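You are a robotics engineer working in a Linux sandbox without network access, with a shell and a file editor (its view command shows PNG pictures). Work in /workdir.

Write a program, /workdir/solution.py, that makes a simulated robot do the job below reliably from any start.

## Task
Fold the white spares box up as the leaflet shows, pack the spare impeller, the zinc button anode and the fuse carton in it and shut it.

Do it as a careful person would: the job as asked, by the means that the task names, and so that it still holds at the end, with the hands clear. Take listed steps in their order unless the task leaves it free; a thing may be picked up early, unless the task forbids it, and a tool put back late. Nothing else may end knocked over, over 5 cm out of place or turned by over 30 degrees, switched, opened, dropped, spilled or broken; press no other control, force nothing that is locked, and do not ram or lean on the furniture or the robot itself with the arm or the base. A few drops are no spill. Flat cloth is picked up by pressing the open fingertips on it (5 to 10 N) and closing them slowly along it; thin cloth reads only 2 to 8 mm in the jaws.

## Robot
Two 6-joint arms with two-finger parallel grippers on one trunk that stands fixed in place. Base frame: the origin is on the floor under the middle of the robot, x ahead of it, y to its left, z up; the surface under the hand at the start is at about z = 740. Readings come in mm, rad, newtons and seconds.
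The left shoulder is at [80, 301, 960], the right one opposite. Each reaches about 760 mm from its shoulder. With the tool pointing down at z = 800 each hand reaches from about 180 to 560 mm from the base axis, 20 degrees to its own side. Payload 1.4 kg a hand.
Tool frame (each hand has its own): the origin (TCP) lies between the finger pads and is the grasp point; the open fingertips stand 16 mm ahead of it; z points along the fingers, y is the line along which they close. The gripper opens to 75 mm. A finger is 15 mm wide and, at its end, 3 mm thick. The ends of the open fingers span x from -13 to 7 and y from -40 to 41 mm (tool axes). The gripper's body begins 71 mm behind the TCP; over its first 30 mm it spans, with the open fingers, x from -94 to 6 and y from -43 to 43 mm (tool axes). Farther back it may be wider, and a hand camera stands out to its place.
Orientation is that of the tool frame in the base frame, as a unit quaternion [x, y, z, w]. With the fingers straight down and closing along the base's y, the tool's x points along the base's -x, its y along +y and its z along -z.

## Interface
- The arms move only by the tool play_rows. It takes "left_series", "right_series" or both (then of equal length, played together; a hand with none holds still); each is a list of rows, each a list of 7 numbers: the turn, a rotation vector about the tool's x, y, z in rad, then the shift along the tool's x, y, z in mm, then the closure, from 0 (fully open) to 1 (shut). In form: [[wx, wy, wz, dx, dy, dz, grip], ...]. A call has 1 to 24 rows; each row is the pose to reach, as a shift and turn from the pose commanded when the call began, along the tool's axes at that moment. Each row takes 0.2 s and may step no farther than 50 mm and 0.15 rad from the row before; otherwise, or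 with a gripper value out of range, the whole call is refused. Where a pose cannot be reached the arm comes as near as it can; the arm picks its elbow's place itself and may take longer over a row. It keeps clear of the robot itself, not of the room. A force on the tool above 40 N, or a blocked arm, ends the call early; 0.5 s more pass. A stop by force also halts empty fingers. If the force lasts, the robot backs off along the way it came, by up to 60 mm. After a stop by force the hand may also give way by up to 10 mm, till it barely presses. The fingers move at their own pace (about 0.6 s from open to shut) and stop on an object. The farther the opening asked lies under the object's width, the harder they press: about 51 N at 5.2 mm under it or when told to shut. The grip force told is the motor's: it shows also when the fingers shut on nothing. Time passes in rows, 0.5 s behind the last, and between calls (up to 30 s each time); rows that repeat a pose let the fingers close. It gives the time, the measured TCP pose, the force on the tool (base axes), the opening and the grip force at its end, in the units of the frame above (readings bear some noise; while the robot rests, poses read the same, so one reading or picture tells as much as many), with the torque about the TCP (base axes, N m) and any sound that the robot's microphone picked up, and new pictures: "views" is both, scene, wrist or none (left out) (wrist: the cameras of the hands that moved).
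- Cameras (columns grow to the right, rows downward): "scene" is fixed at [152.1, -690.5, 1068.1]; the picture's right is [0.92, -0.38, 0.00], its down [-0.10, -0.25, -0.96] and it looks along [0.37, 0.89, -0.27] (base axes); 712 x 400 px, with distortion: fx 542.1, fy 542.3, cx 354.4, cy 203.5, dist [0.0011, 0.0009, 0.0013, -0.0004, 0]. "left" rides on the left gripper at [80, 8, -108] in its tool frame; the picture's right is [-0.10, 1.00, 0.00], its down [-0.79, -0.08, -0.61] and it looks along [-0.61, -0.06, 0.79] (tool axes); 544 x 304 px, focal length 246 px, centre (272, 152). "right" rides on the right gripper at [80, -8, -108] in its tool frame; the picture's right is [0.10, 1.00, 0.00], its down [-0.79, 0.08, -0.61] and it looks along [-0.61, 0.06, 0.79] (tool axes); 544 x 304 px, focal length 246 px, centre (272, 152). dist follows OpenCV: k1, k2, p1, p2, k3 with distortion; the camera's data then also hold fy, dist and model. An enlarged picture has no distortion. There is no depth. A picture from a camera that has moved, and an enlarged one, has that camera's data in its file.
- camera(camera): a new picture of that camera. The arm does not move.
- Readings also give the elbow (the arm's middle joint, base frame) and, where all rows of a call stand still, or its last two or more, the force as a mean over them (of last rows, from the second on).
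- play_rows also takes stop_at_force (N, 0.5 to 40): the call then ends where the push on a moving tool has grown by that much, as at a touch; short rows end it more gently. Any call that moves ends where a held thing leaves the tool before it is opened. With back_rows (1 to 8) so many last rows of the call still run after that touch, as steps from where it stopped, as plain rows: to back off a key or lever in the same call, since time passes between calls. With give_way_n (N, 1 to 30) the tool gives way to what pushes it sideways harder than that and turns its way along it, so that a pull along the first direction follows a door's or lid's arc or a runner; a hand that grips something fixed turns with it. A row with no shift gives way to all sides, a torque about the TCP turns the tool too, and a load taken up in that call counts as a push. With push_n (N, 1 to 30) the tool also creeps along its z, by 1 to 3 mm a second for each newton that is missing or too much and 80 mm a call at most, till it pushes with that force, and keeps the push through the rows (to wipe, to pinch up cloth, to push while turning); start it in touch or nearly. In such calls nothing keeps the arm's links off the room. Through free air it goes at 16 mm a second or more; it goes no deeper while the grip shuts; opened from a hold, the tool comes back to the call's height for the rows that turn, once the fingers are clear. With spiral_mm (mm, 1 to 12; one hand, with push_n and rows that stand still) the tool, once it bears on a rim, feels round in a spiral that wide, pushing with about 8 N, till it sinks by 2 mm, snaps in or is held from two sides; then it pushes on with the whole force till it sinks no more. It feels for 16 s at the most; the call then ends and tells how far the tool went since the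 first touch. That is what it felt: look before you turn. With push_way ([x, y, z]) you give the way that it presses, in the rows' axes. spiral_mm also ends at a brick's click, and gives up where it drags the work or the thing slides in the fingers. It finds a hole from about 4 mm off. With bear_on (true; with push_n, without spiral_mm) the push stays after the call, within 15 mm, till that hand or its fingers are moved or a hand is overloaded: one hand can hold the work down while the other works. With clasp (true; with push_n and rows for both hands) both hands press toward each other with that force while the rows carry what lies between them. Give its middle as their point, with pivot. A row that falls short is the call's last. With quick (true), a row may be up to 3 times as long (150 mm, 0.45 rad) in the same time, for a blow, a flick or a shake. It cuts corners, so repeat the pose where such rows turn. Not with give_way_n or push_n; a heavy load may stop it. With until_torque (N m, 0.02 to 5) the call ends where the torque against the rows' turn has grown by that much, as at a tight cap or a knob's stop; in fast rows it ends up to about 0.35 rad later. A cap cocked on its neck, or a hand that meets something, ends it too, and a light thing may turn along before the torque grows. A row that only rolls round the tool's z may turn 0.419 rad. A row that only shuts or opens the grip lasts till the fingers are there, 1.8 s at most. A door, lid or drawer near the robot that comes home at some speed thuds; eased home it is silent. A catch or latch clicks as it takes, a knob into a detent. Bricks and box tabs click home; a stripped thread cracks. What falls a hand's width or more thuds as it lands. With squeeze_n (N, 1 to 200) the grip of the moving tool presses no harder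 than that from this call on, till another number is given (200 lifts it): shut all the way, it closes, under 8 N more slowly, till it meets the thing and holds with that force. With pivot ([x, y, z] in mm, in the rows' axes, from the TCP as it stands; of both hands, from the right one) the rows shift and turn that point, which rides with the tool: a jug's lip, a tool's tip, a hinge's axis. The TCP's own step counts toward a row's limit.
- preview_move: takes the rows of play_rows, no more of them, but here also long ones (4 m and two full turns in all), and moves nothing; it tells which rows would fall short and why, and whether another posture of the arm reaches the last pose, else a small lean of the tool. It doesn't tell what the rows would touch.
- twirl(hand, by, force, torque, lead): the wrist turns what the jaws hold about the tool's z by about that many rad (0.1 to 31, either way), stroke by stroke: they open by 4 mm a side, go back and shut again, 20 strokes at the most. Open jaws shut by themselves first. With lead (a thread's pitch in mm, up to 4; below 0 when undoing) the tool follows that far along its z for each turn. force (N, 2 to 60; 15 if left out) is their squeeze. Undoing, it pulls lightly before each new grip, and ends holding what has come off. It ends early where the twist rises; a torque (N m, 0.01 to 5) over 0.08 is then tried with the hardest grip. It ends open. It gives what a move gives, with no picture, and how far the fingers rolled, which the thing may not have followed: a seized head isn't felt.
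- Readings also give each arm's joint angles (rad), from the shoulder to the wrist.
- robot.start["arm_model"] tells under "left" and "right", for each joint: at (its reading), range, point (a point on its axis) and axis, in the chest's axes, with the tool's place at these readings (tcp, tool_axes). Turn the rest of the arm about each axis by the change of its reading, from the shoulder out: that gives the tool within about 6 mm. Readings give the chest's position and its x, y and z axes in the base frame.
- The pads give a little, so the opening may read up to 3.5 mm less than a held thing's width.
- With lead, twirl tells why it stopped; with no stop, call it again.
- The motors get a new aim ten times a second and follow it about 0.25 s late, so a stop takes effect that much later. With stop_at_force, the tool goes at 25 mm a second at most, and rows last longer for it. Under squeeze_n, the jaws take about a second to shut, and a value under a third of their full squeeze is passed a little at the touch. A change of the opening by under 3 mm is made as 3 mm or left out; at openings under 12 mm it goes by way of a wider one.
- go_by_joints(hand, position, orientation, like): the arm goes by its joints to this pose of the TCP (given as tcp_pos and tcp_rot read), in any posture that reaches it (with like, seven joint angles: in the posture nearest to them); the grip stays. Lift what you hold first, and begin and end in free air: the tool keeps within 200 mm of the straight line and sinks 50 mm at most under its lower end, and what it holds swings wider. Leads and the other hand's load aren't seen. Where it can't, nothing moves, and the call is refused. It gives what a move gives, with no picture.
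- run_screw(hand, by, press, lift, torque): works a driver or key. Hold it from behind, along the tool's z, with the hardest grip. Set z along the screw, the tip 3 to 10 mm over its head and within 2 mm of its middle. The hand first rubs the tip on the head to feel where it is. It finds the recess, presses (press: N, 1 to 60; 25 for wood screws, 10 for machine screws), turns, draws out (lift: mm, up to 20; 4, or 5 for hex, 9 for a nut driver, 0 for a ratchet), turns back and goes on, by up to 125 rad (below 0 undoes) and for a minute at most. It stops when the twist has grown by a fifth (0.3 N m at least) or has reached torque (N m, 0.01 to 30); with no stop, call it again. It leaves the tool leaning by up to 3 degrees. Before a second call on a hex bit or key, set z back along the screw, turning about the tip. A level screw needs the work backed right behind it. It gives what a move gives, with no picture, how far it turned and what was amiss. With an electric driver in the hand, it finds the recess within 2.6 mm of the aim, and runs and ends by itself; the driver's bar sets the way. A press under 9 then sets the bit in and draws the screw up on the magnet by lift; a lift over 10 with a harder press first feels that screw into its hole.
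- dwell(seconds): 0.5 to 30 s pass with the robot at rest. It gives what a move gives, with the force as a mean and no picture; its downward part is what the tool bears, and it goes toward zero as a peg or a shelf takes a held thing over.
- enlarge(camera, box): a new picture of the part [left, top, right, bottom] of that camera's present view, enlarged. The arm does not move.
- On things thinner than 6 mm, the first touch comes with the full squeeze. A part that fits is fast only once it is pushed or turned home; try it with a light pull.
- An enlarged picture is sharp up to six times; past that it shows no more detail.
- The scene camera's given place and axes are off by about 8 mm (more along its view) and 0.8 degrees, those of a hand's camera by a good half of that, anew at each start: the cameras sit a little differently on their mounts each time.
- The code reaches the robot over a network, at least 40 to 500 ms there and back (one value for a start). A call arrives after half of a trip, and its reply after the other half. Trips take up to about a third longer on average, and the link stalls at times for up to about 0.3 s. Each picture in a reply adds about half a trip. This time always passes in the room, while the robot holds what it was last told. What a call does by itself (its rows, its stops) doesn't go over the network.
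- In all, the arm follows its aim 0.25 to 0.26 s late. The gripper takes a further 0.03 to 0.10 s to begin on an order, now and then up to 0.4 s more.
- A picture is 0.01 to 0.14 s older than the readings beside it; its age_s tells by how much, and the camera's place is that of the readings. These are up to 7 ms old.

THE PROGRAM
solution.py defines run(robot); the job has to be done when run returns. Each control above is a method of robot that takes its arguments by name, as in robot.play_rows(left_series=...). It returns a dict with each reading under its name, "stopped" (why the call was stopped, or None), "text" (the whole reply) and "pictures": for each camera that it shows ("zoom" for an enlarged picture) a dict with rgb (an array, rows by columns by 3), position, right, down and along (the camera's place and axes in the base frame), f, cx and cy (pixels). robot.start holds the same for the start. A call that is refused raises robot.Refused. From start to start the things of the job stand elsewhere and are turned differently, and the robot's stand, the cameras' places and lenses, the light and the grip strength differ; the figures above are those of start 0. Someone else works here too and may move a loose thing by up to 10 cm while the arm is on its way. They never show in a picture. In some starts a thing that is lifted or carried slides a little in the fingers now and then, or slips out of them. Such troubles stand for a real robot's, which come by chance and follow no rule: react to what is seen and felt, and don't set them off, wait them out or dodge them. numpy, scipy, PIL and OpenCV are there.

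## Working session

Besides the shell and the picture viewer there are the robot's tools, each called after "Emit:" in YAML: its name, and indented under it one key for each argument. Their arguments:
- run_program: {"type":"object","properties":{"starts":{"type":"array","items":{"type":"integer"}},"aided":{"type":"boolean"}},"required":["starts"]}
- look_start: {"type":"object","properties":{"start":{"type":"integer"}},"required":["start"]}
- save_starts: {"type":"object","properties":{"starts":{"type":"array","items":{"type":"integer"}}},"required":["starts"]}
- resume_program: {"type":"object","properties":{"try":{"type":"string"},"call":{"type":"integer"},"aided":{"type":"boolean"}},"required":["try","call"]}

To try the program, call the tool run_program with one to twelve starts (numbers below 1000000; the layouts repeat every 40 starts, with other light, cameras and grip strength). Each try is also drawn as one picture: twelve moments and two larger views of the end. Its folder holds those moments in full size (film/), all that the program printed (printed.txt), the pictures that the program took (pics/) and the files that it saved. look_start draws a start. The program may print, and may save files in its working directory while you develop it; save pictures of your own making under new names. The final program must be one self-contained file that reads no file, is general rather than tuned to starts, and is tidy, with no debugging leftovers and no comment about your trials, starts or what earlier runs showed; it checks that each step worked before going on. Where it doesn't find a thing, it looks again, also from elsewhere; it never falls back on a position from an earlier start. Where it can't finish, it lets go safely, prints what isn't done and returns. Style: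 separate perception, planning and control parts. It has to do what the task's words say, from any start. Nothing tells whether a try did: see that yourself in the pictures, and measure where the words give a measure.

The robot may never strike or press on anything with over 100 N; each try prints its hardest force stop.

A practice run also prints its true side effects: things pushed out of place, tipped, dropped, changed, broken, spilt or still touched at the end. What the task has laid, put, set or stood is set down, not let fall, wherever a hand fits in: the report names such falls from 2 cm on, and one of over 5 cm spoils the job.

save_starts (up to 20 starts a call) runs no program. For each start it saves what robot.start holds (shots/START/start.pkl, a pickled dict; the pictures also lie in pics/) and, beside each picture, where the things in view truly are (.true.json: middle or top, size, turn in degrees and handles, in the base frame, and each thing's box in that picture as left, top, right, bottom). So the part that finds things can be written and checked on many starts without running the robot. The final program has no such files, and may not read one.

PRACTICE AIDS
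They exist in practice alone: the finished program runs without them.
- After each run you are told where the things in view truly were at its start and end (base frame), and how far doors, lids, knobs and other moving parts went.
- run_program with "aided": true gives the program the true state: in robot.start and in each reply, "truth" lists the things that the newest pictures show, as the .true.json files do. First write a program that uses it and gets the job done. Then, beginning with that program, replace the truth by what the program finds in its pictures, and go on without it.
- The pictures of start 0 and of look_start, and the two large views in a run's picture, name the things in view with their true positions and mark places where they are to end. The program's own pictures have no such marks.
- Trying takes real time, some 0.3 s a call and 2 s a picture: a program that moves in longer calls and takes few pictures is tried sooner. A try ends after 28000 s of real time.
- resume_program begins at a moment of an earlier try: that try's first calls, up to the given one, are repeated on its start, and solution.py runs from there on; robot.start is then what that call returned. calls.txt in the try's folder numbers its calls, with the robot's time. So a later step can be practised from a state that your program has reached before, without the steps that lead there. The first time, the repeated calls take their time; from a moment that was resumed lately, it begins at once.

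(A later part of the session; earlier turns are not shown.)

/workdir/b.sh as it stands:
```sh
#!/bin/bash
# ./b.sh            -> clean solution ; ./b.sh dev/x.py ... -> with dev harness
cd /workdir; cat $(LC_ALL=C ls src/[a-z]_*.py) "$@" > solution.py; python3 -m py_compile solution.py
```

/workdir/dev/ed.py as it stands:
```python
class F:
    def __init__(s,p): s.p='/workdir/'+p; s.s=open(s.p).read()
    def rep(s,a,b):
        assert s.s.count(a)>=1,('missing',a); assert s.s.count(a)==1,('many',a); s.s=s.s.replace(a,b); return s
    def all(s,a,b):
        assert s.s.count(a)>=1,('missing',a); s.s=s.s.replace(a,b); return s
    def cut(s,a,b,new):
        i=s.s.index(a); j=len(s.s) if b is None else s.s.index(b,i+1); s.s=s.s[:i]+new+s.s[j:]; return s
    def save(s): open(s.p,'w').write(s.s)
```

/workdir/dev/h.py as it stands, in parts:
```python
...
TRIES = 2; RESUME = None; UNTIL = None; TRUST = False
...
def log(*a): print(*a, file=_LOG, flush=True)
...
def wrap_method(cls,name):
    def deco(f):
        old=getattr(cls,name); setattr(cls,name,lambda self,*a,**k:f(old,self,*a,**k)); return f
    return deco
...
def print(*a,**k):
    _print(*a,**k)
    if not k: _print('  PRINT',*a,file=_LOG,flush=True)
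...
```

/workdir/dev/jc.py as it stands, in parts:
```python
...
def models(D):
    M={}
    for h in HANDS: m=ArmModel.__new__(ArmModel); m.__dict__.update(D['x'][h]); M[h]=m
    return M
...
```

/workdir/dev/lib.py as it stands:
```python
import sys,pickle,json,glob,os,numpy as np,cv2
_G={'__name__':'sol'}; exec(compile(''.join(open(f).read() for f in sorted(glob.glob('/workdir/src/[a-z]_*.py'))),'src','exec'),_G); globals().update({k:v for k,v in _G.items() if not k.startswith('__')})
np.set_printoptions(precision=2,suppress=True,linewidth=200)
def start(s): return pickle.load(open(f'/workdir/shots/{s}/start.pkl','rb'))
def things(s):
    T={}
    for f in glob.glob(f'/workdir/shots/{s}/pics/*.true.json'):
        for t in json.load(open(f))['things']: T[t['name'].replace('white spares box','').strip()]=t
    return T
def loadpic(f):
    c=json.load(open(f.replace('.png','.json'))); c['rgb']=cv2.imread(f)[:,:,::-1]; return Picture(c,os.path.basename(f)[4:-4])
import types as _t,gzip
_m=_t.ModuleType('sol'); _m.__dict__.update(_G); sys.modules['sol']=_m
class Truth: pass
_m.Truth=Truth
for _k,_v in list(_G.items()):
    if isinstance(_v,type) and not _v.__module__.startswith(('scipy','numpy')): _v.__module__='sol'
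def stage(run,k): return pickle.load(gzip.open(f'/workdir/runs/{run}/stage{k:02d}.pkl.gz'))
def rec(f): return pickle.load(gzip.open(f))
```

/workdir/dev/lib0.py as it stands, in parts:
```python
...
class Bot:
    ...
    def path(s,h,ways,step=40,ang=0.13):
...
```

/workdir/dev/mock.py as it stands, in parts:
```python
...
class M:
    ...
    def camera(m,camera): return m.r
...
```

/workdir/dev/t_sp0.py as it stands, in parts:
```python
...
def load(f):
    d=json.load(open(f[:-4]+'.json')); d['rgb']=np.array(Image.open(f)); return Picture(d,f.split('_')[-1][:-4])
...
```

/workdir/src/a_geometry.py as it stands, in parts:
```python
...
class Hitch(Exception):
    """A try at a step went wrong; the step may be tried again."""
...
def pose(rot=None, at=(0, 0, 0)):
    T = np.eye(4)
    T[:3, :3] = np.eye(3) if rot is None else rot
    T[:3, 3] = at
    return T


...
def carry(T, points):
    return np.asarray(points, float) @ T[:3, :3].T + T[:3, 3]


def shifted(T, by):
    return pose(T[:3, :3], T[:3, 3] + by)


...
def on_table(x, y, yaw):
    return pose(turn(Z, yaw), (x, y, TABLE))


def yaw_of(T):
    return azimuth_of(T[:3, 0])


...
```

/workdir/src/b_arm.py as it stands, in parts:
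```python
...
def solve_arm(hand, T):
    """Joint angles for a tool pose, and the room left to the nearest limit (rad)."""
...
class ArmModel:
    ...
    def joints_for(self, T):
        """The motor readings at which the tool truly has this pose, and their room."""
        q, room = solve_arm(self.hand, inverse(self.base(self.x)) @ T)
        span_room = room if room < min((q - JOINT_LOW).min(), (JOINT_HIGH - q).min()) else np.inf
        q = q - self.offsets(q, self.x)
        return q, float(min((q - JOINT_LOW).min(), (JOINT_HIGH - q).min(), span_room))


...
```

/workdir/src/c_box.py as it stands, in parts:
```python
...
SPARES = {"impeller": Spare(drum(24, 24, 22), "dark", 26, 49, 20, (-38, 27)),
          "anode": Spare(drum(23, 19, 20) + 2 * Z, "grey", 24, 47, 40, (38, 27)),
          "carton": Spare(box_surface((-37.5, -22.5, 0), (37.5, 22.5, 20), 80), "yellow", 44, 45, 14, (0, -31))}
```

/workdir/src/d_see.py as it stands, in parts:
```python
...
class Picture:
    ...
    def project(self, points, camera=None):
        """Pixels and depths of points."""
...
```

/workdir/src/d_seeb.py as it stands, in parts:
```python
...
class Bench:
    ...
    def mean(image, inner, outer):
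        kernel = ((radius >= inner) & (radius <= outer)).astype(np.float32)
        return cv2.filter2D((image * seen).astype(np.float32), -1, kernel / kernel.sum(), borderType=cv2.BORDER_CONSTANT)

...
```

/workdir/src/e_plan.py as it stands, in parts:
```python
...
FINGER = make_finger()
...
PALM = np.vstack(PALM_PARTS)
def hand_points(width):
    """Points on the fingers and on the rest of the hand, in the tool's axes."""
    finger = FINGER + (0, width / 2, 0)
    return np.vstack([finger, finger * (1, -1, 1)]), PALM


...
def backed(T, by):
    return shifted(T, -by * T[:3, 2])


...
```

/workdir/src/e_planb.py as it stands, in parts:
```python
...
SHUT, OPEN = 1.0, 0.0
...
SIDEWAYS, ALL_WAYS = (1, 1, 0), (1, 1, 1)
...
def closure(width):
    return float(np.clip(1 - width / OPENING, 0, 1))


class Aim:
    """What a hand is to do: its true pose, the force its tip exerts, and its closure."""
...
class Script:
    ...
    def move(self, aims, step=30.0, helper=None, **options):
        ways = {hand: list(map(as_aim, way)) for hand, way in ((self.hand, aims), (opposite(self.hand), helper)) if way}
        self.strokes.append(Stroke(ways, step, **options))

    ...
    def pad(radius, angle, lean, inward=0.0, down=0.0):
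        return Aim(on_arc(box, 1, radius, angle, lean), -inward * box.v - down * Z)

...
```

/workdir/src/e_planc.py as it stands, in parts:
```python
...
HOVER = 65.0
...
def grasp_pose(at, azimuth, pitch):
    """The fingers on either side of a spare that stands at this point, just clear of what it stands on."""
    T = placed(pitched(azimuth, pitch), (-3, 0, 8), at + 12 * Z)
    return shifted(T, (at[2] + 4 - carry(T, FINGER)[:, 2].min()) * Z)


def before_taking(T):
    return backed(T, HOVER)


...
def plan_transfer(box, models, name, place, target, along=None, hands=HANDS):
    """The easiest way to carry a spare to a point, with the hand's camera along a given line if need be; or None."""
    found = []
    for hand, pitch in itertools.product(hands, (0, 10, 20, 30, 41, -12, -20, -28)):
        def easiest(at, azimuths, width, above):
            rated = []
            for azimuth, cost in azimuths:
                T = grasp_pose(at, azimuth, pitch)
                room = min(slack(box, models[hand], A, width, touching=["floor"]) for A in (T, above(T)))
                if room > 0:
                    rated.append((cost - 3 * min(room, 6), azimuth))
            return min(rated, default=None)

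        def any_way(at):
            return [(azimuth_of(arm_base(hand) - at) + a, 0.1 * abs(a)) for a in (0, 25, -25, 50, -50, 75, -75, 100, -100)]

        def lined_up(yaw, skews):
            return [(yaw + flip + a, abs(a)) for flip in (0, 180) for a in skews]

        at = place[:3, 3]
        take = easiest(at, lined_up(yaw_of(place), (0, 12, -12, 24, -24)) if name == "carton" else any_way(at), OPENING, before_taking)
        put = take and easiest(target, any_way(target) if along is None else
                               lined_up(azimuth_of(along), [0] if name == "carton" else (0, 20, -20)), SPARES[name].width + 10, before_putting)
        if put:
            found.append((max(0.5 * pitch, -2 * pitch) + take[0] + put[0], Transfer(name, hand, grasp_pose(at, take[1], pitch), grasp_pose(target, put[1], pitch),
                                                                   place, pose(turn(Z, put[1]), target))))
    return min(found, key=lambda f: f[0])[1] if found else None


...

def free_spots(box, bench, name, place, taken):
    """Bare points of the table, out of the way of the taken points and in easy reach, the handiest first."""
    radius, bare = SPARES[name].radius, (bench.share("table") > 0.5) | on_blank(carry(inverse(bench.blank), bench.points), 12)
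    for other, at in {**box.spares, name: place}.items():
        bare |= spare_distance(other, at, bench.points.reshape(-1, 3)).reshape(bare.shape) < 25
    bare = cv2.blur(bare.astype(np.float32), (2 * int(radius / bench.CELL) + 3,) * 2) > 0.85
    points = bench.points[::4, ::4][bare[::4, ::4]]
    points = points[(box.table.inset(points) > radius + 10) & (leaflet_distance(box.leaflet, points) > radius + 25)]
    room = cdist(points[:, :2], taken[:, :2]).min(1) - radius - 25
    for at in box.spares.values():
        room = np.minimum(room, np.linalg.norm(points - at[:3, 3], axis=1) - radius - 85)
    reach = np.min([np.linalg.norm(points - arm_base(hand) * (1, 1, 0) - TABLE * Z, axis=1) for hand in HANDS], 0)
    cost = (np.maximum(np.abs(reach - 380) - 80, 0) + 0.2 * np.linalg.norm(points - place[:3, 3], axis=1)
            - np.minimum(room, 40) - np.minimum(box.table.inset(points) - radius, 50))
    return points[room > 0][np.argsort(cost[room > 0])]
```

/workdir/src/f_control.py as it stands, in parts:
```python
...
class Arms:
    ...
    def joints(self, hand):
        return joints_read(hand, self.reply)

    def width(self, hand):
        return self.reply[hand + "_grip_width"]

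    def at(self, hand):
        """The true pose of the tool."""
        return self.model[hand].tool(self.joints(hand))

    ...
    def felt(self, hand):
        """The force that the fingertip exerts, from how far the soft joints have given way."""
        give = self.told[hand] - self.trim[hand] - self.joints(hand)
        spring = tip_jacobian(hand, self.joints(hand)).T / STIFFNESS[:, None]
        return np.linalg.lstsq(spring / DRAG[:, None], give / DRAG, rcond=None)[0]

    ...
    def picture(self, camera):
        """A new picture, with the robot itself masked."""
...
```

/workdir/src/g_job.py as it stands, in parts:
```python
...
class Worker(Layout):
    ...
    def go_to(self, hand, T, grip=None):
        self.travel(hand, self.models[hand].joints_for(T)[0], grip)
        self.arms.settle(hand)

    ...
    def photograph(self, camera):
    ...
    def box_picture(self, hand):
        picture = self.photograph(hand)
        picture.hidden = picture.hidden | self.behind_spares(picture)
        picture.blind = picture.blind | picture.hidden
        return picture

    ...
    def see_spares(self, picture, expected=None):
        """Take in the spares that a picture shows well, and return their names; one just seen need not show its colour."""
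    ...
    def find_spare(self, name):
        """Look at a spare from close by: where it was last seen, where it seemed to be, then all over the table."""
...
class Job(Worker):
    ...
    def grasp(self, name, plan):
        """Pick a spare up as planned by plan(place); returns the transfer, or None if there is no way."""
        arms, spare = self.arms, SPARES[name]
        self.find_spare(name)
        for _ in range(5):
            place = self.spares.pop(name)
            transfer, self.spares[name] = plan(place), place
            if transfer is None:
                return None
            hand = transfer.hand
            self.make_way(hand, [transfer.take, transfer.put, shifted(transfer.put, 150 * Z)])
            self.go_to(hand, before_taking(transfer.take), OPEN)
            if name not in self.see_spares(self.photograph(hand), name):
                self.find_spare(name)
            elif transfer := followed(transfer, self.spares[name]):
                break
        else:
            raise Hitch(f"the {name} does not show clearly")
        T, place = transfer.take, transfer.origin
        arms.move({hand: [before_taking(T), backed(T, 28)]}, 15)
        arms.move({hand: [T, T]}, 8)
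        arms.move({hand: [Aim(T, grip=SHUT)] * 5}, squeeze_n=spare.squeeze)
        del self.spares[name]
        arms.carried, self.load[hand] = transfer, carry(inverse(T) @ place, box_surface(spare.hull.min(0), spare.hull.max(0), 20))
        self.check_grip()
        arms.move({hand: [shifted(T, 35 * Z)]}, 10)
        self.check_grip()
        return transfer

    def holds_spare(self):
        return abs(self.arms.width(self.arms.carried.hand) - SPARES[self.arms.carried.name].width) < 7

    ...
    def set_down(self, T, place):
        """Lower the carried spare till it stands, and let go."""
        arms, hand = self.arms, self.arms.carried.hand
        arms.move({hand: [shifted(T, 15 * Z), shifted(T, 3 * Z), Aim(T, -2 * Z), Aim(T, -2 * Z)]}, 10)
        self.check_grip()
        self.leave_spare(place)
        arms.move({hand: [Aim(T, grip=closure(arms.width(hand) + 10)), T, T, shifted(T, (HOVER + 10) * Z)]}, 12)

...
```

View /workdir/tmp.png

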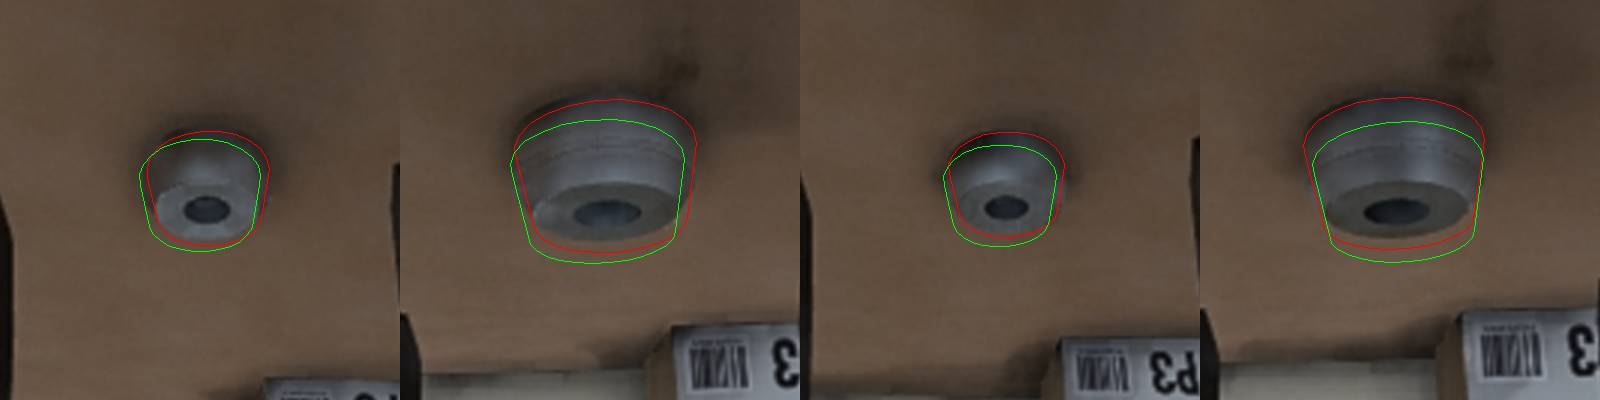

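```bash
cd /workdir && cat > /tmp/e.py <<'EOF'
import sys; sys.path.insert(0,'dev')
from ed import F
F('src/e_planc.py').rep('(at[2] + 4 - carry(T, FINGER)','(at[2] + 1 - carry(T, FINGER)').rep('(0, 10, 20, 30, 41, -12, -20, -28)','(0, 10, 20, 30, 41, 50, -12, -20, -28)').rep('''def free_spots(''','''def along_sight(camera, point, rise):
    """The shift of a point seen from this camera, if what it lies on turns out to be higher by so much."""
    ray = point - camera[:3, 3]
    return ray * rise / ray[2]


def free_spots(''').save()
F('src/g_job.py').rep('''            if name not in self.see_spares(self.photograph(hand), name):
                self.find_spare(name)''','''            picture = self.photograph(hand)
            if name not in self.see_spares(picture, name):
                self.find_spare(name)''').cut('''        T, place = transfer.take, transfer.origin
''','''        del self.spares[name]''','''        T, place = transfer.take, transfer.origin
        arms.move({hand: [before_taking(T), backed(T, 28)]}, 15)
        shift = along_sight(picture.pose, place[:3, 3] + 10 * Z, self.feel_table(hand, T))
        T, place = shifted(T, shift), shifted(place, shift)
        if np.linalg.norm(shift[:2]) > 3:
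            arms.move({hand: [shifted(T, 4 * Z - shift * SIDEWAYS)]}, 8)
            self.feel_table(hand, T)
        arms.move({hand: [Aim(T, -2 * Z, SHUT)] * 5}, squeeze_n=spare.squeeze)
        transfer = transfer._replace(take=T, origin=place)
''').rep('''    def holds_spare(self):''','''    def feel_table(self, hand, T):
        """Set the fingertips down in this pose, and return how much higher than that they come to rest."""
        self.arms.move({hand: [shifted(T, 5 * Z)] * 2 + [Aim(T, -3 * Z)] * 3}, 8)
        rise = self.arms.at(hand)[2, 3] - T[2, 3]
        if rise > 13:
            raise Hitch("the fingers do not get down to the table")
        return rise

    def holds_spare(self):''').rep('''        arms.move({hand: [Aim(T, grip=closure(arms.width(hand) + 10)), T, T, shifted(T, (HOVER + 10) * Z)]}, 12)''','''        T = shifted(T, 2 * Z)
        arms.move({hand: [Aim(T, grip=closure(arms.width(hand) + 10)), T, T, shifted(T, (HOVER + 10) * Z)]}, 12)''').save()
EOF
python3 /tmp/e.py; cat > dev/r.py <<'EOF'
RESUME=[('086_start153',16),('086_start143',16)]; TRIES=3; UNTIL=18
EOF
cat >> dev/h.py <<'EOF'
@wrap_method(Job,'feel_table')
def _feel(old,j,h,T):
    r=old(j,h,T); log('   felt table',j.arms.robot.calls,(j.arms.at(h)-T)[:3,3],j.arms.felt(h)); return r
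EOF
./b.sh dev/h.py dev/r.py; grep -h "saved 16" runs/086_start1[45]3/log.txt; grep -n "417 \|41[0-9]" runs/086_start153/calls.txt | head -3; grep -c . runs/086_start153/calls.txt; tail -3 runs/086_start153/calls.txt | cut -c1-150
```

```text
  saved 16 437
  saved 16 417
410:410 1232.6 s play_rows
411:411 1233.7 s play_rows
412:412 1234.8 s play_rows
448
446 1306.7 s camera
447 1309.4 s play_rows
448 1309.5 s camera
```

Emit:
resume_program:
  try: "086_start153"
  call: 417
  aided: true

```text
start 153: the program ran to its end; ended at 1346 s after 45 calls; force stops 0; side effects: none; picture: runs/087_start153/film.png
truly, at the start (base frame, mm): white spares box middle [422.0, 195.0, 741.0], turned 176.0 degrees; spare impeller middle [339.0, 499.0, 751.0], turned -95.0 degrees; white spares box inside top [422.0, 193.0, 743.0], turned 176.0 degrees; zinc button anode middle [663.0, 465.0, 750.0], turned 50.0 degrees; fuse carton middle [398.0, -371.0, 750.0], turned 124.0 degrees; white spares box right front ear middle [306.0, 305.0, 741.0], turned to -0.0 degrees (shut 90.0, open 0.0); white spares box right lid wing middle [296.0, -2.0, 741.0], turned to 0.0 degrees (shut 90.0, open 0.0); white spares box right back ear middle [292.0, 101.0, 741.0], turned to 0.0 degrees (shut 90.0, open 0.0); white spares box right side middle [299.0, 203.0, 741.0], turned to 0.0 degrees (shut 90.0, open 0.0); white spares box front wall middle [429.0, 298.0, 741.0], turned to -0.0 degrees (shut 90.0, open 0.0); white spares box wall top middle [431.0, 328.0, 741.0], turned to -0.0 degrees (shut 90.0, open 0.0); white spares box lid middle [409.0, -6.0, 741.0], turned to 0.0 degrees (shut 90.0, open 0.0); white spares box inner wall middle [433.0, 357.0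, 741.0], turned to -0.0 degrees (shut 90.0, open 0.0); white spares box back wall middle [415.0, 92.0, 741.0], turned to -0.0 degrees (shut 90.0, open 0.0); white spares box lid flap middle [402.0, -99.0, 741.0], turned to 0.0 degrees (shut 90.0, open 0.0); white spares box left lid wing middle [520.0, -17.0, 741.0], turned to 0.0 degrees (shut 90.0, open 0.0)
truly, at the end (base frame, mm): white spares box middle [399.0, 122.0, 741.0], turned -174.0 degrees; spare impeller middle [350.0, 153.0, 754.0], turned 147.0 degrees; white spares box inside top [399.0, 121.0, 743.0], turned -174.0 degrees; zinc button anode middle [435.0, 148.0, 753.0], turned 110.0 degrees; fuse carton middle [406.0, 91.0, 753.0], turned -174.0 degrees; white spares box right side middle [303.0, 112.0, 768.0], turned to 89.8 degrees (shut 90.0, open 0.0); white spares box right back ear middle [340.0, 41.0, 768.0], turned to 86.7 degrees (shut 90.0, open 0.0); white spares box wall top middle [391.0, 196.0, 795.0], turned to 89.1 degrees (shut 90.0, open 0.0); white spares box inner wall middle [392.0, 192.0, 769.0], turned to 90.1 degrees (shut 90.0, open 0.0); white spares box front wall middle [391.0, 199.0, 768.0], turned to 89.5 degrees (shut 90.0, open 0.0); white spares box back wall middle [409.0, 23.0, 754.0], turned to 27.5 degrees (shut 90.0, open 0.0); white spares box right lid wing middle [326.0, -63.0, 822.0], turned to 89.7 degrees (shut 90.0, open 0.0); white spares box left back ear middle [474.0, 55.0, 768.0], turned to 86.2 degrees (shut 90.0, open 0.0); white spares box left side middle [495.0, 133.0, 768.0], turned to 89.2 degrees (shut 90.0, open 0.0); white spares box lid middle [418.0, -61.0, 803.0], turned to 3.9 degrees (shut 90.0, open 0.0); white spares box left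 lid wing middle [509.0, -44.0, 822.0], turned to 89.1 degrees (shut 90.0, open 0.0)
truly, parts that move: white spares box right front ear turns from 90 (shut) to 0 (open) degrees: -0 at the start, -46.8 to 145.4 on the way, 89.6 at the end; white spares box right lid wing turns from 90 (shut) to 0 (open) degrees: 0 at the start, 0 to 150.3 on the way, 89.7 at the end; white spares box right back ear turns from 90 (shut) to 0 (open) degrees: 0 at the start, -46.4 to 145.7 on the way, 86.7 at the end; white spares box right side turns from 90 (shut) to 0 (open) degrees: 0 at the start, 0 to 151.4 on the way, 89.8 at the end; white spares box front wall turns from 90 (shut) to 0 (open) degrees: -0 at the start, -0.1 to 90.5 on the way, 89.5 at the end; white spares box wall top turns from 90 (shut) to 0 (open) degrees: -0 at the start, -0 to 98.3 on the way, 89.1 at the end; white spares box lid turns from 90 (shut) to 0 (open) degrees: 0 at the start, -0.3 to 13.7 on the way, 3.9 at the end; white spares box inner wall turns from 90 (shut) to 0 (open) degrees: -0 at the start, -0.1 to 109 on the way, 90.1 at the end
```

Emit:
resume_program:
  try: "086_start143"
  call: 437
  aided: true

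```text
start 143: the program ran to its end; ended at 1449 s after 115 calls; force stops 0; side effects: none; picture: runs/088_start143/film.png
truly, at the start (base frame, mm): white spares box middle [527.0, 37.0, 741.0], turned 157.0 degrees; spare impeller middle [525.0, 357.0, 751.0], turned -77.0 degrees; white spares box inside top [527.0, 36.0, 743.0], turned 157.0 degrees; zinc button anode middle [721.0, 238.0, 750.0], turned -2.0 degrees; fuse carton middle [510.0, -398.0, 750.0], turned 57.0 degrees; white spares box right front ear middle [453.0, 179.0, 741.0], turned to -0.0 degrees (shut 90.0, open 0.0); white spares box right side middle [414.0, 85.0, 741.0], turned to 0.0 degrees (shut 90.0, open 0.0); white spares box right lid wing middle [345.0, -108.0, 741.0], turned to 0.0 degrees (shut 90.0, open 0.0); white spares box right back ear middle [374.0, -10.0, 741.0], turned to 0.0 degrees (shut 90.0, open 0.0); white spares box front wall middle [567.0, 132.0, 741.0], turned to -0.0 degrees (shut 90.0, open 0.0); white spares box lid middle [450.0, -149.0, 741.0], turned to 0.0 degrees (shut 90.0, open 0.0); white spares box wall top middle [579.0, 160.0, 741.0], turned to -0.0 degrees (shut 90.0, open 0.0); white spares box lid flap middle [414.0, -235.0, 741.0], turned to 0.0 degrees (shut 90.0, open 0.0); white spares box inner wall middle [590.0, 187.0, 741.0], turned to -0.0 degrees (shut 90.0, open 0.0); white spares box back wall middle [488.0, -58.0, 741.0], turned to -0.0 degrees (shut 90.0, open 0.0); white spares box left lid wing middle [552.0, -195.0, 741.0], turned to 0.0 degrees (shut 90.0, open 0.0)
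truly, at the end (base frame, mm): white spares box middle [422.0, 124.0, 741.0], turned -173.0 degrees; spare impeller middle [379.0, 150.0, 754.0], turned -144.0 degrees; white spares box inside top [422.0, 123.0, 743.0], turned -173.0 degrees; zinc button anode middle [455.0, 157.0, 753.0], turned -55.0 degrees; fuse carton middle [423.0, 91.0, 753.0], turned 8.0 degrees; white spares box right back ear middle [364.0, 42.0, 768.0], turned to 86.9 degrees (shut 90.0, open 0.0); white spares box right side middle [326.0, 112.0, 768.0], turned to 89.2 degrees (shut 90.0, open 0.0); white spares box right lid wing middle [352.0, -62.0, 824.0], turned to 89.1 degrees (shut 90.0, open 0.0); white spares box back wall middle [434.0, 26.0, 755.0], turned to 30.5 degrees (shut 90.0, open 0.0); white spares box right front ear middle [346.0, 189.0, 768.0], turned to 89.6 degrees (shut 90.0, open 0.0); white spares box lid middle [445.0, -58.0, 805.0], turned to 0.5 degrees (shut 90.0, open 0.0); white spares box wall top middle [413.0, 197.0, 795.0], turned to 88.2 degrees (shut 90.0, open 0.0); white spares box inner wall middle [413.0, 194.0, 769.0], turned to 91.0 degrees (shut 90.0, open 0.0); white spares box left back ear middle [498.0, 59.0, 768.0], turned to 87.2 degrees (shut 90.0, open 0.0); white spares box front wall middle [412.0, 201.0, 768.0], turned to 89.5 degrees (shut 90.0, open 0.0); white spares box lid flap middle [452.0, -113.0, 864.0], turned to 72.7 degrees (shut 90.0, open 0.0)
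truly, parts that move: white spares box right front ear turns from 90 (shut) to 0 (open) degrees: -0 at the start, -29.6 to 145.8 on the way, 89.6 at the end; white spares box right side turns from 90 (shut) to 0 (open) degrees: 0 at the start, 0 to 147 on the way, 89.2 at the end; white spares box right lid wing turns from 90 (shut) to 0 (open) degrees: 0 at the start, 0 to 149.4 on the way, 89.1 at the end; white spares box right back ear turns from 90 (shut) to 0 (open) degrees: 0 at the start, -28.2 to 146 on the way, 86.9 at the end; white spares box front wall turns from 90 (shut) to 0 (open) degrees: -0 at the start, -0.1 to 90.5 on the way, 89.5 at the end; white spares box lid turns from 90 (shut) to 0 (open) degrees: 0 at the start, -1.2 to 12.9 on the way, 0.5 at the end; white spares box wall top turns from 90 (shut) to 0 (open) degrees: -0 at the start, -0 to 98.3 on the way, 88.2 at the end; white spares box lid flap turns from 90 (shut) to 0 (open) degrees: 0 at the start, -20.2 to 122.5 on the way, 72.7 at the end
A try failed, as the fingers do not get down to the table
A try failed, as the anode had to be moved first
A try failed, as the carton is not in the jaws
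A try failed, as the carton is not in the jaws
```

```bash
cd /workdir; cat runs/087*/log.txt runs/088*/log.txt | grep -v sites | cut -c1-170
```

```text
resumed /workdir/runs/086_start153/stage16.pkl.gz
STAGE 17 pack the anode call 417 clock 1247 15:16:32
  spares 419 l anode(661,466,0.0) err[-4.9  2.3]
  spares 423 l anode(658,463,0.0) err[-7.4 -0.2]
   felt table 425 [-4.8  1.9 -4.9] [ 1.3  0.4 -3.8]
   felt table 427 [-1.1  0.6  0.2] [ 1.1  0.4 -4.1]
  grasp anode 429 ('left', '(661,463,-164.6)', 41, '->', '(434,146,-104.1)', 46.5)
  glance 435 mis 0.83 [1.6 0.3]
  look 440 l1 (402,120,-174.7) mis 1.17 d0.8  [3s] err(-1.5,1.4,-0.5) 
  saved 17 440
STAGE 18 pack the carton call 440 clock 1299 15:16:57
  spares 442 r carton(499,-377,-9.7) err[-0.2  1.2]
  spares 449 r carton(500,-377,170.2) err[1.3 1.2]
   felt table 451 [-5.9  0.6 -1.6] [ 0.5 -0.  -4.2]
  grasp carton 453 ('right', '(497,-376,170.2)', 10, '->', '(401,89,-174.7)', 44.6)
  glance 458 mis 1.26 [1.3 0.3]
  look 462 r1 (400,124,-174.2) mis 0.89 d0.8  [2s] err(0.6,-2.4,-0.1) 
  saved 18 462
resumed /workdir/runs/086_start143/stage16.pkl.gz
STAGE 17 pack the anode call 437 clock 1232 15:28:41
  spares 439 l anode(717,237,0.0) err[-1.1  0.5]
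  grasp anode 439 None
  spares 441 l anode(718,237,0.0) err[-0.6  0.5]
  spares 446 l anode(700,242,0.0) err[-18.6   5.5]
  spares 451 l anode(712,238,0.0) err[-5.6  1.5]
   felt table 453 [ -9.5  -5.8 -14.3] [-3.1  0.9  1.9]
  PRINT A try failed, as the fingers do not get down to the table
  look 458 l1 (417,124,-172.9) mis 0.77 d0.8  [1s] err(1.3,0.3,0.1) 
  spares 460 l anode(716,236,0.0) err[-2.1 -0. ]
  grasp anode 460 None
  spares 462 l anode(717,234,0.0) err[-1.1 -2. ]
  spares 466 l anode(714,241,0.0) err[-4.1  4.5]
   felt table 468 [-4.   0.4 -2.2] [ 1.1 -0.7 -3. ]
   felt table 470 [-4.4  1.   0.9] [ 2.2 -1.  -4. ]
  grasp anode 472 ('left', '(713,241,149.3)', 50, '->', '(492,398,-167.2)', 46.9)
  glance 476 mis 0.77 [0. 0.]
  PRINT A try failed, as the anode had to be moved first
  look 481 l1 (417,122,-173.5) mis 1.01 d0.8  [1s] err(1.7,2.4,-0.4) 
  spares 483 l anode(505,402,0.0) err[0.3 2.2]
  spares 488 l anode(509,400,0.0) err[4.3 1.2]
   felt table 490 [-0.4 -2.4  0. ] [-0.7  0.1 -2.1]
  grasp anode 492 ('left', '(506,400,-167.2)', 0, '->', '(452,156,96.5)', 46.9)
  glance 497 mis 1.29 [4.7 0.6]
  look 501 l1 (420,126,-172.8) mis 0.85 d0.8  [1s] err(-1.4,-2.1,0.3) 
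  saved 17 501
STAGE 18 pack the carton call 501 clock 1338 15:29:33
  spares 503 r carton(507,-401,54.8) err[ 2.  -2.3]
  spares 510 r carton(507,-401,54.0) err[ 2.  -2.3]
   felt table 512 [-3.2 -1.2 -1.7] [ 1.5  0.5 -5.7]
  PRINT A try failed, as the carton is not in the jaws
  look 517 l1 (417,122,-173.2) mis 0.92 d0.8  [1s] err(2.2,2.3,-0.1) 
  spares 519 r carton(512,-405,53.2) err[ 2.  -3.3]
  spares 523 r carton(512,-404,52.5) err[ 2.  -2.3]
   felt table 525 [-3.  -0.1 -1.5] [ 0.6  0.2 -4.6]
  PRINT A try failed, as the carton is not in the jaws
  look 530 l1 (417,121,-173.5) mis 0.90 d0.9  [1s] err(1.5,2.6,-0.5) 
  spares 532 r carton(512,-404,54.0) err[ 1.  -1.7]
  spares 538 r carton(513,-404,51.8) err[ 2.  -1.2]
   felt table 540 [-3.3 -0.1 -1.7] [ 0.8  0.2 -4.8]
  grasp carton 542 ('right', '(510,-407,-128.2)', 20, '->', '(415,90,-173.5)', 44.9)
  glance 548 mis 1.22 [4.4 1.2]
  look 552 r1 (417,125,-172.6) mis 0.77 d0.8  [2s] err(1.2,-1.1,0.4) 
  saved 18 552
```

```bash
cd /workdir && cat > /tmp/t.py <<'EOF'
import sys; sys.path.insert(0,'/workdir/dev')
from lib import *
S=pickle.load(open('/workdir/runs/088_start143/sent.pkl','rb'))
for c,d,hs in S:
    if 447<=c<=456 or 464<=c<=472 or 509<=c<=514 or 524<=c<=527 or 539<=c<=542:
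        for h in hs:
            at,goal,felt,w,push,f=d[h]; print(c,h[0],at[:3,3].round(),(at-goal)[:3,3].round(),'pitch %.0f/%.0f az %.0f'%(np.degrees(np.arccos(-at[2,2])),np.degrees(np.arccos(-goal[2,2])),yaw_of(at)),'low %.1f cam %.0f'%(carry(at,np.vstack([hand_points(75)[0]]))[:,2].min()-740,carry(at,PALM)[:,2].min()-740),felt.round(),w,f,np.degrees(solve_arm(h,at)[0]).round())
EOF
python3 /tmp/t.py
```

```text
447 l [651. 251. 810.] [2. 4. 3.] pitch 42/41 az 175 low 53.3 cam 82 [-1.  0. -0.] 75.0 [-2.7  0.   0.5] [-5. 54. 73. 12.  0.  0.]
448 l [649. 249. 804.] [-1.  2. -2.] pitch 41/41 az 175 low 47.5 cam 80 [ 0.  0. -0.] 75.0 [-2.8  0.3 -1.2] [-5. 55. 72. 13.  0.  0.]
449 l [650. 248. 806.] [ 0.  1. -1.] pitch 41/41 az 175 low 49.3 cam 81 [ 0.  0. -1.] 75.0 [1.3 0.  0.4] [-5. 55. 72. 13.  0.  0.]
450 l [650. 247. 805.] [-0.  0. -1.] pitch 41/41 az 175 low 48.9 cam 80 [ 0.  0. -1.] 75.0 [0.2 1.  0.3] [-5. 55. 72. 13. -0. -0.]
452 l [685. 237. 779.] [-2. -3.  0.] pitch 41/41 az 175 low 22.1 cam 54 [ 0.  0. -1.] 75.0 [-7.9  0.7  0.3] [-6. 67. 54. 19. -0. -1.]
453 l [696. 233. 743.] [ -9.  -6. -14.] pitch 39/41 az 175 low -13.9 cam 22 [-3.  1.  2.] 75.0 [ 0.6 -0.2  2.9] [-6. 77. 40. 24.  0. -1.]
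454 l [710. 234. 767.] [ 6. -5. 19.] pitch 43/41 az 175 low 10.2 cam 37 [ 0.  0. -2.] 75.0 [-2.   0.   5.1] [-6. 76. 40. 21.  0. -1.]
455 l [710. 233. 767.] [ 6. -4. 23.] pitch 43/41 az 175 low 10.5 cam 37 [ 1. -0. -6.] 74.8 [-4.2  0.   7.5] [-6. 76. 40. 22.  1. -1.]
456 l [682. 232. 804.] [ 2. -3.  4.] pitch 44/43 az 176 low 47.4 cam 72 [-1.  0.  1.] 75.0 [ 3.8 -0.2  0.3] [-6. 61. 61. 14.  1. -1.]
464 l [666. 263. 797.] [-1. -1. -1.] pitch 50/50 az 149 low 41.9 cam 49 [ 0.  0. -0.] 75.0 [-2.5  0.4  1.1] [  2.  58.  73.   4. -25.  22.]
465 l [667. 264. 798.] [-0.  0. -0.] pitch 50/50 az 149 low 42.5 cam 51 [ 0. -0. -0.] 75.0 [-1.5 -0.9  1.2] [  2.  58.  72.   5. -24.  22.]
467 l [689. 257. 778.] [1. 1. 4.] pitch 50/50 az 150 low 22.5 cam 31 [ 1. -1. -1.] 75.0 [-4.   0.  -0.2] [  1.  65.  62.   7. -23.  21.]
468 l [703. 246. 754.] [-4.  0. -2.] pitch 49/50 az 150 low -1.4 cam 10 [ 1. -1. -3.] 75.0 [-3.  -0.1  3.5] [ -1.  73.  52.  11. -22.  20.]
469 l [704. 245. 757.] [-3. -0. -1.] pitch 49/50 az 150 low 1.8 cam 12 [-1. -0.  1.] 75.0 [ 7.1  0.4 -0.7] [ -1.  73.  52.  11. -22.  20.]
470 l [709. 242. 755.] [-4.  1.  1.] pitch 49/50 az 150 low -0.8 cam 11 [ 2. -1. -4.] 74.8 [-4.6  1.1  5.4] [ -1.  75.  47.  14. -22.  20.]
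471 l [711. 243. 756.] [-2.  1.  1.] pitch 49/50 az 150 low 0.2 cam 11 [ 2. -1. -3.] 46.9 [3.4 0.3 1.6] [ -1.  75.  46.  13. -21.  20.]
472 l [705. 243. 773.] [ -9.   2. -16.] pitch 47/50 az 151 low 16.6 cam 33 [ 2. -1.  1.] 46.9 [ 1.4 -0.2 -2.9] [ -1.  73.  45.  19. -21.  20.]
509 r [ 491. -426.  821.] [ 1. -2.  1.] pitch 20/20 az -125 low 63.2 cam 135 [ 0.  0. -0.] 74.8 [ 3.  -0.7 -0.3] [-18.  43.  81.  49.  19. -72.]
511 r [ 498. -415.  780.] [ 0. -1. -4.] pitch 19/20 az -127 low 22.4 cam 94 [ 1.  0. -2.] 74.8 [-0.5 -0.6  0.9] [-16.  48.  82.  44.  18. -69.]
512 r [ 500. -407.  757.] [-3. -1. -2.] pitch 19/20 az -127 low -1.3 cam 71 [ 2.  0. -6.] 74.8 [-2.6  0.6  5. ] [-15.  51.  83.  40.  18. -67.]
513 r [ 505. -408.  756.] [ 0. -4. -1.] pitch 19/20 az -127 low -1.4 cam 70 [ 1.  1. -4.] 53.5 [ 0.7 -0.4  3.6] [-15.  51.  83.  39.  17. -67.]
514 r [ 496. -421.  796.] [ 0. -2. -3.] pitch 18/19 az -127 low 38.2 cam 110 [-0.  1.  2.] 75.0 [-1.1  0.3 -1. ] [-17.  46.  81.  46.  17. -68.]
524 r [ 502. -413.  783.] [-0.  3. -2.] pitch 20/20 az -128 low 25.3 cam 97 [-0. -0. -1.] 75.0 [ 0.5 -0.4  0.9] [-16.  48.  82.  43.  19. -67.]
525 r [ 506. -409.  757.] [-3. -0. -1.] pitch 19/20 az -128 low -0.8 cam 71 [ 1.  0. -5.] 74.8 [ 0.1 -0.4  3.7] [-15.  51.  82.  39.  18. -66.]
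526 r [ 508. -409.  758.] [-1. -2.  1.] pitch 19/20 az -128 low 0.2 cam 72 [ 1.  1. -4.] 54.1 [ 1.2 -0.7  1. ] [-15.  51.  82.  39.  17. -66.]
527 r [ 499. -420.  802.] [1. 0. 2.] pitch 19/19 az -128 low 44.3 cam 116 [-0.  0.  1.] 75.0 [-0.3  0.7  0.3] [-17.  45.  81.  46.  18. -67.]
539 r [ 502. -414.  783.] [-1.  2. -2.] pitch 20/20 az -128 low 25.4 cam 97 [ 1. -0. -2.] 75.0 [-3.6  1.4  1.4] [-16.  48.  82.  43.  18. -67.]
540 r [ 506. -408.  757.] [-3. -0. -2.] pitch 19/20 az -129 low -1.1 cam 70 [ 1.  0. -5.] 74.8 [-1.1  0.6  5.1] [-15.  51.  82.  40.  18. -66.]
541 r [ 511. -408.  757.] [ 1. -2.  1.] pitch 19/20 az -129 low -0.2 cam 71 [ 1.  0. -4.] 44.9 [ 4.4 -1.4  3.5] [-15.  52.  81.  39.  17. -65.]
542 r [ 509. -406.  788.] [-1.  1. -3.] pitch 19/20 az -129 low 30.6 cam 102 [-0.  0.  3.] 44.9 [-5.3  0.9  0.2] [-15.  48.  79.  45.  17. -65.]
```

```bash
cd /workdir && grep -n "JOINT_LOW\b.*=" src/*.py; sed -n '/^class ArmModel/,/^class Calibration/p' src/b_arm.py; cat > dev/r.py <<'EOF'
RESUME=[('086_start143',16)]; TRIES=1; UNTIL=17
def _pack(j,name):
    a,h=j.arms,'left'
    for x,az,pitch in ((650,175,41),(680,175,41),(700,175,41),(712,175,41),(712,175,50),(730,175,50),(740,175,50)):
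        T=grasp_pose(np.array([x,330,740.]),az,pitch); j.go_to(h,before_taking(T),OPEN); a.move({h:[backed(T,28)]},15)
        for f in (0,3,6):
            a.move({h:[shifted(T,5*Z)]*2+[Aim(T,-f*Z)]*3},8); at=a.at(h)
            log(x,pitch,f,'room %.1f'%np.degrees(j.models[h].joints_for(T)[1]),'low %.1f'%(carry(at,hand_points(75)[0])[:,2].min()-740),(at-T)[:3,3],a.felt(h),a.reply['left_wrist_force'],np.degrees(a.joints(h)[1:4]),np.degrees(a.told[h][1:4]))
        a.move({h:[before_taking(T)]},15)
Job.pack=_pack
EOF
./b.sh dev/h.py dev/r.py
```

```text
src/b_arm.py:6:JOINT_LOW = np.array([-2.58, -1.535, 0.035, -1.535, -1.535, -2.059])
class ArmModel:
    """Where the tool and its camera truly are, given what the motors read."""

    # Joint zeros, base shift and turn, camera shift and turn, sag of three joints.
    SPREAD = np.r_[np.radians([0.3, 0.5, 0.5, 2.5, 2.5, 2.5]), 8, 4, 2.5, np.radians([0.4, 0.4, 0.5]),
                   [5.0] * 3, np.radians([0.4] * 3), np.radians([0.5] * 3)]

    def __init__(self, hand, start):
        self.hand = hand
        self.usual = np.zeros(len(self.SPREAD))
        self.usual[[1, 2, 9, 10, 18, 19, 20]] = np.radians([0.15, 0.35, 0.45 * SIDE[hand], -0.45, 0.3, 0.15, 0.95])
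        self.x = self.usual.copy()
        self.lens = Picture(start["pictures"][hand], hand)
        self.mount = inverse(forward(hand, joints_read(hand, start))) @ self.lens.pose

    def offsets(self, q, x):
        fore = np.sin(q[1] + q[2] - FOREARM_BEND)
        hand = np.sin(q[1] + q[2] + q[3]) * np.cos(q[4])
        return x[:6] + np.r_[0, x[18:21] * [np.sin(q[1]) + 0.7 * fore + 0.3 * hand - 1.3, fore + 0.4 * hand - 1, hand], 0, 0]

    def base(self, x):
        foot = arm_base(self.hand)
        return shifted(about(foot, spin(x[9:12])), x[6:9])

    def tool(self, q, x=None):
        x = self.x if x is None else x
        return self.base(x) @ forward(self.hand, q + self.offsets(q, x))

    def camera_mount(self, x=None):
        x = self.x if x is None else x
        return pose(spin(x[15:18]) @ self.mount[:3, :3], self.mount[:3, 3] + x[12:15])

    def joints_for(self, T):
        """The motor readings at which the tool truly has this pose, and their room."""
        q, room = solve_arm(self.hand, inverse(self.base(self.x)) @ T)
        span_room = room if room < min((q - JOINT_LOW).min(), (JOINT_HIGH - q).min()) else np.inf
        q = q - self.offsets(q, self.x)
        return q, float(min((q - JOINT_LOW).min(), (JOINT_HIGH - q).min(), span_room))


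class Calibration:
```

Emit:
resume_program:
  try: "086_start143"
  call: 437
  aided: true

```text
start 143: the program ran to its end; ended at 1333 s after 62 calls; force stops 0; side effects: none; picture: runs/089_start143/film.png
truly, at the start (base frame, mm): white spares box middle [527.0, 37.0, 741.0], turned 157.0 degrees; spare impeller middle [525.0, 357.0, 751.0], turned -77.0 degrees; white spares box inside top [527.0, 36.0, 743.0], turned 157.0 degrees; zinc button anode middle [721.0, 238.0, 750.0], turned -2.0 degrees; fuse carton middle [510.0, -398.0, 750.0], turned 57.0 degrees; white spares box right front ear middle [453.0, 179.0, 741.0], turned to -0.0 degrees (shut 90.0, open 0.0); white spares box right side middle [414.0, 85.0, 741.0], turned to 0.0 degrees (shut 90.0, open 0.0); white spares box right lid wing middle [345.0, -108.0, 741.0], turned to 0.0 degrees (shut 90.0, open 0.0); white spares box right back ear middle [374.0, -10.0, 741.0], turned to 0.0 degrees (shut 90.0, open 0.0); white spares box front wall middle [567.0, 132.0, 741.0], turned to -0.0 degrees (shut 90.0, open 0.0); white spares box lid middle [450.0, -149.0, 741.0], turned to 0.0 degrees (shut 90.0, open 0.0); white spares box wall top middle [579.0, 160.0, 741.0], turned to -0.0 degrees (shut 90.0, open 0.0); white spares box lid flap middle [414.0, -235.0, 741.0], turned to 0.0 degrees (shut 90.0, open 0.0); white spares box inner wall middle [590.0, 187.0, 741.0], turned to -0.0 degrees (shut 90.0, open 0.0); white spares box back wall middle [488.0, -58.0, 741.0], turned to -0.0 degrees (shut 90.0, open 0.0); white spares box left lid wing middle [552.0, -195.0, 741.0], turned to 0.0 degrees (shut 90.0, open 0.0)
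truly, at the end (base frame, mm): white spares box middle [422.0, 124.0, 741.0], turned -173.0 degrees; spare impeller middle [379.0, 150.0, 754.0], turned -144.0 degrees; white spares box inside top [422.0, 123.0, 743.0], turned -173.0 degrees; zinc button anode middle [721.0, 238.0, 750.0], turned -2.0 degrees; fuse carton middle [510.0, -398.0, 750.0], turned 57.0 degrees; white spares box left side middle [518.0, 137.0, 768.0], turned to 89.2 degrees (shut 90.0, open 0.0); filter box middle [940.0, 450.0, 795.0], turned -86.0 degrees; white spares box front wall middle [412.0, 201.0, 768.0], turned to 89.5 degrees (shut 90.0, open 0.0); white spares box wall top middle [413.0, 197.0, 795.0], turned to 88.2 degrees (shut 90.0, open 0.0); white spares box inner wall middle [413.0, 194.0, 769.0], turned to 91.0 degrees (shut 90.0, open 0.0); white spares box left back ear middle [498.0, 59.0, 768.0], turned to 87.2 degrees (shut 90.0, open 0.0); white spares box back wall middle [434.0, 26.0, 755.0], turned to 30.5 degrees (shut 90.0, open 0.0); white spares box left lid wing middle [535.0, -39.0, 824.0], turned to 90.0 degrees (shut 90.0, open 0.0); white spares box right side middle [326.0, 112.0, 768.0], turned to 89.2 degrees (shut 90.0, open 0.0); box leaflet middle [870.0, -34.0, 873.0], turned -84.0 degrees; white spares box right back ear middle [364.0, 42.0, 768.0], turned to 86.9 degrees (shut 90.0, open 0.0)
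truly, parts that move: white spares box right front ear turns from 90 (shut) to 0 (open) degrees: -0 at the start, -0 to -0 on the way, -0 at the end; white spares box right side turns from 90 (shut) to 0 (open) degrees: 0 at the start, 0 to 89.2 on the way, 89.2 at the end; white spares box right lid wing turns from 90 (shut) to 0 (open) degrees: 0 at the start, 0 to 89.1 on the way, 89.1 at the end; white spares box right back ear turns from 90 (shut) to 0 (open) degrees: 0 at the start, 0 to 86.9 on the way, 86.9 at the end; white spares box front wall turns from 90 (shut) to 0 (open) degrees: -0 at the start, -0 to 89.5 on the way, 89.5 at the end; white spares box lid turns from 90 (shut) to 0 (open) degrees: 0 at the start, 0 to 0.5 on the way, 0.5 at the end; white spares box wall top turns from 90 (shut) to 0 (open) degrees: -0 at the start, -0 to 88.2 on the way, 88.2 at the end; white spares box lid flap turns from 90 (shut) to 0 (open) degrees: 0 at the start, 0 to 0 on the way, 0 at the end
```

```bash
cd /workdir && cat runs/089*/log.txt | grep -v sites | cut -c1-170
```

```text
resumed /workdir/runs/086_start143/stage16.pkl.gz
STAGE 17 pack the anode call 437 clock 1232 15:32:57
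650 41 0 room 35.7 low 1.7 [-1.1 -2.8  1. ] [ 2.4 -0.  -2.3] [-0.4, -0.7, 0.9] [61.7 69.8 10.6] [62.1 70.  10. ]
650 41 3 room 35.7 low -0.3 [-5.3 -4.  -1. ] [ 2.7 -0.  -5.3] [-1.5, -0.5, 3.6] [61.5 70.3 11.2] [63.3 70.7 12.1]
650 41 6 room 35.7 low -1.2 [-6.2 -2.5 -1.8] [ 3.4 -0.2 -8.9] [-0.6, -0.3, 9.0] [61.7 69.8 12. ] [64.6 71.5 14.3]
680 41 0 room 18.5 low 6.2 [1.2 2.6 5.2] [ 2.  -0.1 -2.9] [4.0, 0.2, -0.1] [69.1 54.2 17.7] [69.4 54.7 17.1]
680 41 3 room 18.5 low -0.0 [-3.9  2.6 -0.9] [ 2.2 -0.3 -5.1] [-3.3, 0.5, 4.0] [69.4 54.4 18.6] [70.7 55.5 19.2]
680 41 6 room 18.5 low -1.3 [-7.3  2.4 -2. ] [ 2.4 -0.4 -8.1] [-3.7, 0.6, 7.0] [69.1 54.9 19.1] [72.  56.2 21.4]
700 41 0 room 7.1 low 2.4 [-0.1  2.2  1.5] [ 0.8 -0.1 -1.5] [-0.1, 0.6, 0.9] [76.8 39.3 25.1] [77.4 39.  25.2]
700 41 3 room 7.1 low -0.6 [-5.7  2.  -1.4] [ 1.5 -0.3 -4.4] [-2.2, -0.5, 4.0] [76.5 39.9 26.2] [78.7 39.8 27.3]
700 41 6 room 7.1 low -2.1 [-7.7  1.2 -2.9] [ 2.3 -0.3 -7.8] [-1.1, 0.2, 8.1] [76.7 39.4 27.1] [80.1 40.6 29.5]
712 41 0 room 0.3 low -8.3 [-3.2  0.  -9. ] [ 1.  -0.1 -0.8] [2.1, -0.1, -0.8] [88.3 17.6 36.4] [87.5 18.7 35.7]
712 41 3 room 0.3 low -1.2 [-2.6  0.8 -2.1] [-0.3 -0.2 -2.9] [-0.9, -0.2, 4.9] [86.1 20.6 35.2] [88.9 19.5 37.8]
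712 41 6 room 0.3 low -1.7 [ 1.   0.3 -2.7] [-1.6 -0.1 -5. ] [1.0, -0.4, 8.6] [86.6 20.3 34.1] [90.3 20.3 40. ]
712 50 0 room 18.2 low 5.1 [4.6 2.  4.5] [ 1.3 -0.5 -1.4] [0.2, 0.5, 0.1] [72.7 52.9  5.8] [73.  53.3  5.8]
712 50 3 room 18.2 low -1.2 [-3.3  1.4 -1.7] [ 3.1 -0.5 -5. ] [-2.4, 0.7, 4.4] [72.5 53.5  7.5] [74.4 54.1  8.5]
712 50 6 room 18.2 low -1.9 [-4.8  1.8 -2.5] [ 3.6 -0.5 -8.4] [-0.5, 0.1, 6.7] [72.4 53.6  7.9] [75.7 55.  11.3]
730 50 0 room 8.0 low 4.2 [-0.   0.7  3.2] [ 1.  -0.  -1.3] [0.2, 0.2, 0.9] [78.4 41.1 12.5] [79.3 40.6 12.4]
730 50 3 room 8.0 low -1.7 [-5.  -0.6 -2.5] [ 0.  -0.2 -2.8] [-2.7, -1.0, 4.1] [78.1 42.3 12.7] [80.7 41.4 15.1]
730 50 6 room 8.0 low -2.8 [-5.7 -0.3 -3.5] [ 3.7 -0.3 -8.3] [-4.0, -0.5, 7.4] [79.2 39.6 15.4] [82.1 42.3 17.8]
740 50 0 room 2.3 low 1.0 [2.5 0.8 0.2] [ 3.8 -0.3 -2.9] [5.1, 0.8, -0.9] [87. 24. 21.] [85.4 27.4 19. ]
740 50 3 room 2.3 low -0.0 [-3.5  1.5 -0.7] [ 3.7 -0.5 -5.4] [1.1, 0.3, 4.9] [85.3 26.7 21.5] [86.9 28.3 21.8]
740 50 6 room 2.3 low -1.9 [-4.6  0.6 -2.5] [  6.5  -0.6 -10.4] [-3.6, -0.1, 9.1] [86.6 24.1 23.5] [88.3 29.2 24.5]
  saved 17 499
```

```bash
cd /workdir && cat > /tmp/t.py <<'EOF'
import sys; sys.path.insert(0,'/workdir/dev')
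from lib import *
ims=[]
for c in (446,451,466):
    d=rec(f'/workdir/runs/088_start143/spare{c:04d}.pkl.gz'); p=d['pic']; im=p.rgb.copy(); im=cv2.resize(im,None,fx=2,fy=2,interpolation=cv2.INTER_CUBIC)
    for at,col in((d['spares']['anode'],(255,0,0)),(on_table(*d['true']['anode'][0][:2],0),(0,255,0))):
        u=(p.project(carry(at,SPARES['anode'].hull))[0]+.5)*2; cv2.polylines(im,[cv2.convexHull(u.astype(np.int32))],True,col,1)
    c0=u.mean(0).astype(int); ims.append(np.pad(im,((200,200),(250,250),(0,0)))[c0[1]:c0[1]+400,c0[0]:c0[0]+500]); print(c,p.pose[:3,3],p.pose[:3,2])
cv2.imwrite('/workdir/tmp.png',np.hstack(ims)[:,:,::-1])
EOF
python3 /tmp/t.py
```

```text
446 [526.07 260.75 805.12] [ 0.99 -0.15 -0.03]
451 [517.5  265.29 833.37] [ 0.97 -0.14 -0.19]
466 [553.74 339.3  804.95] [ 0.83 -0.56 -0.03]
```

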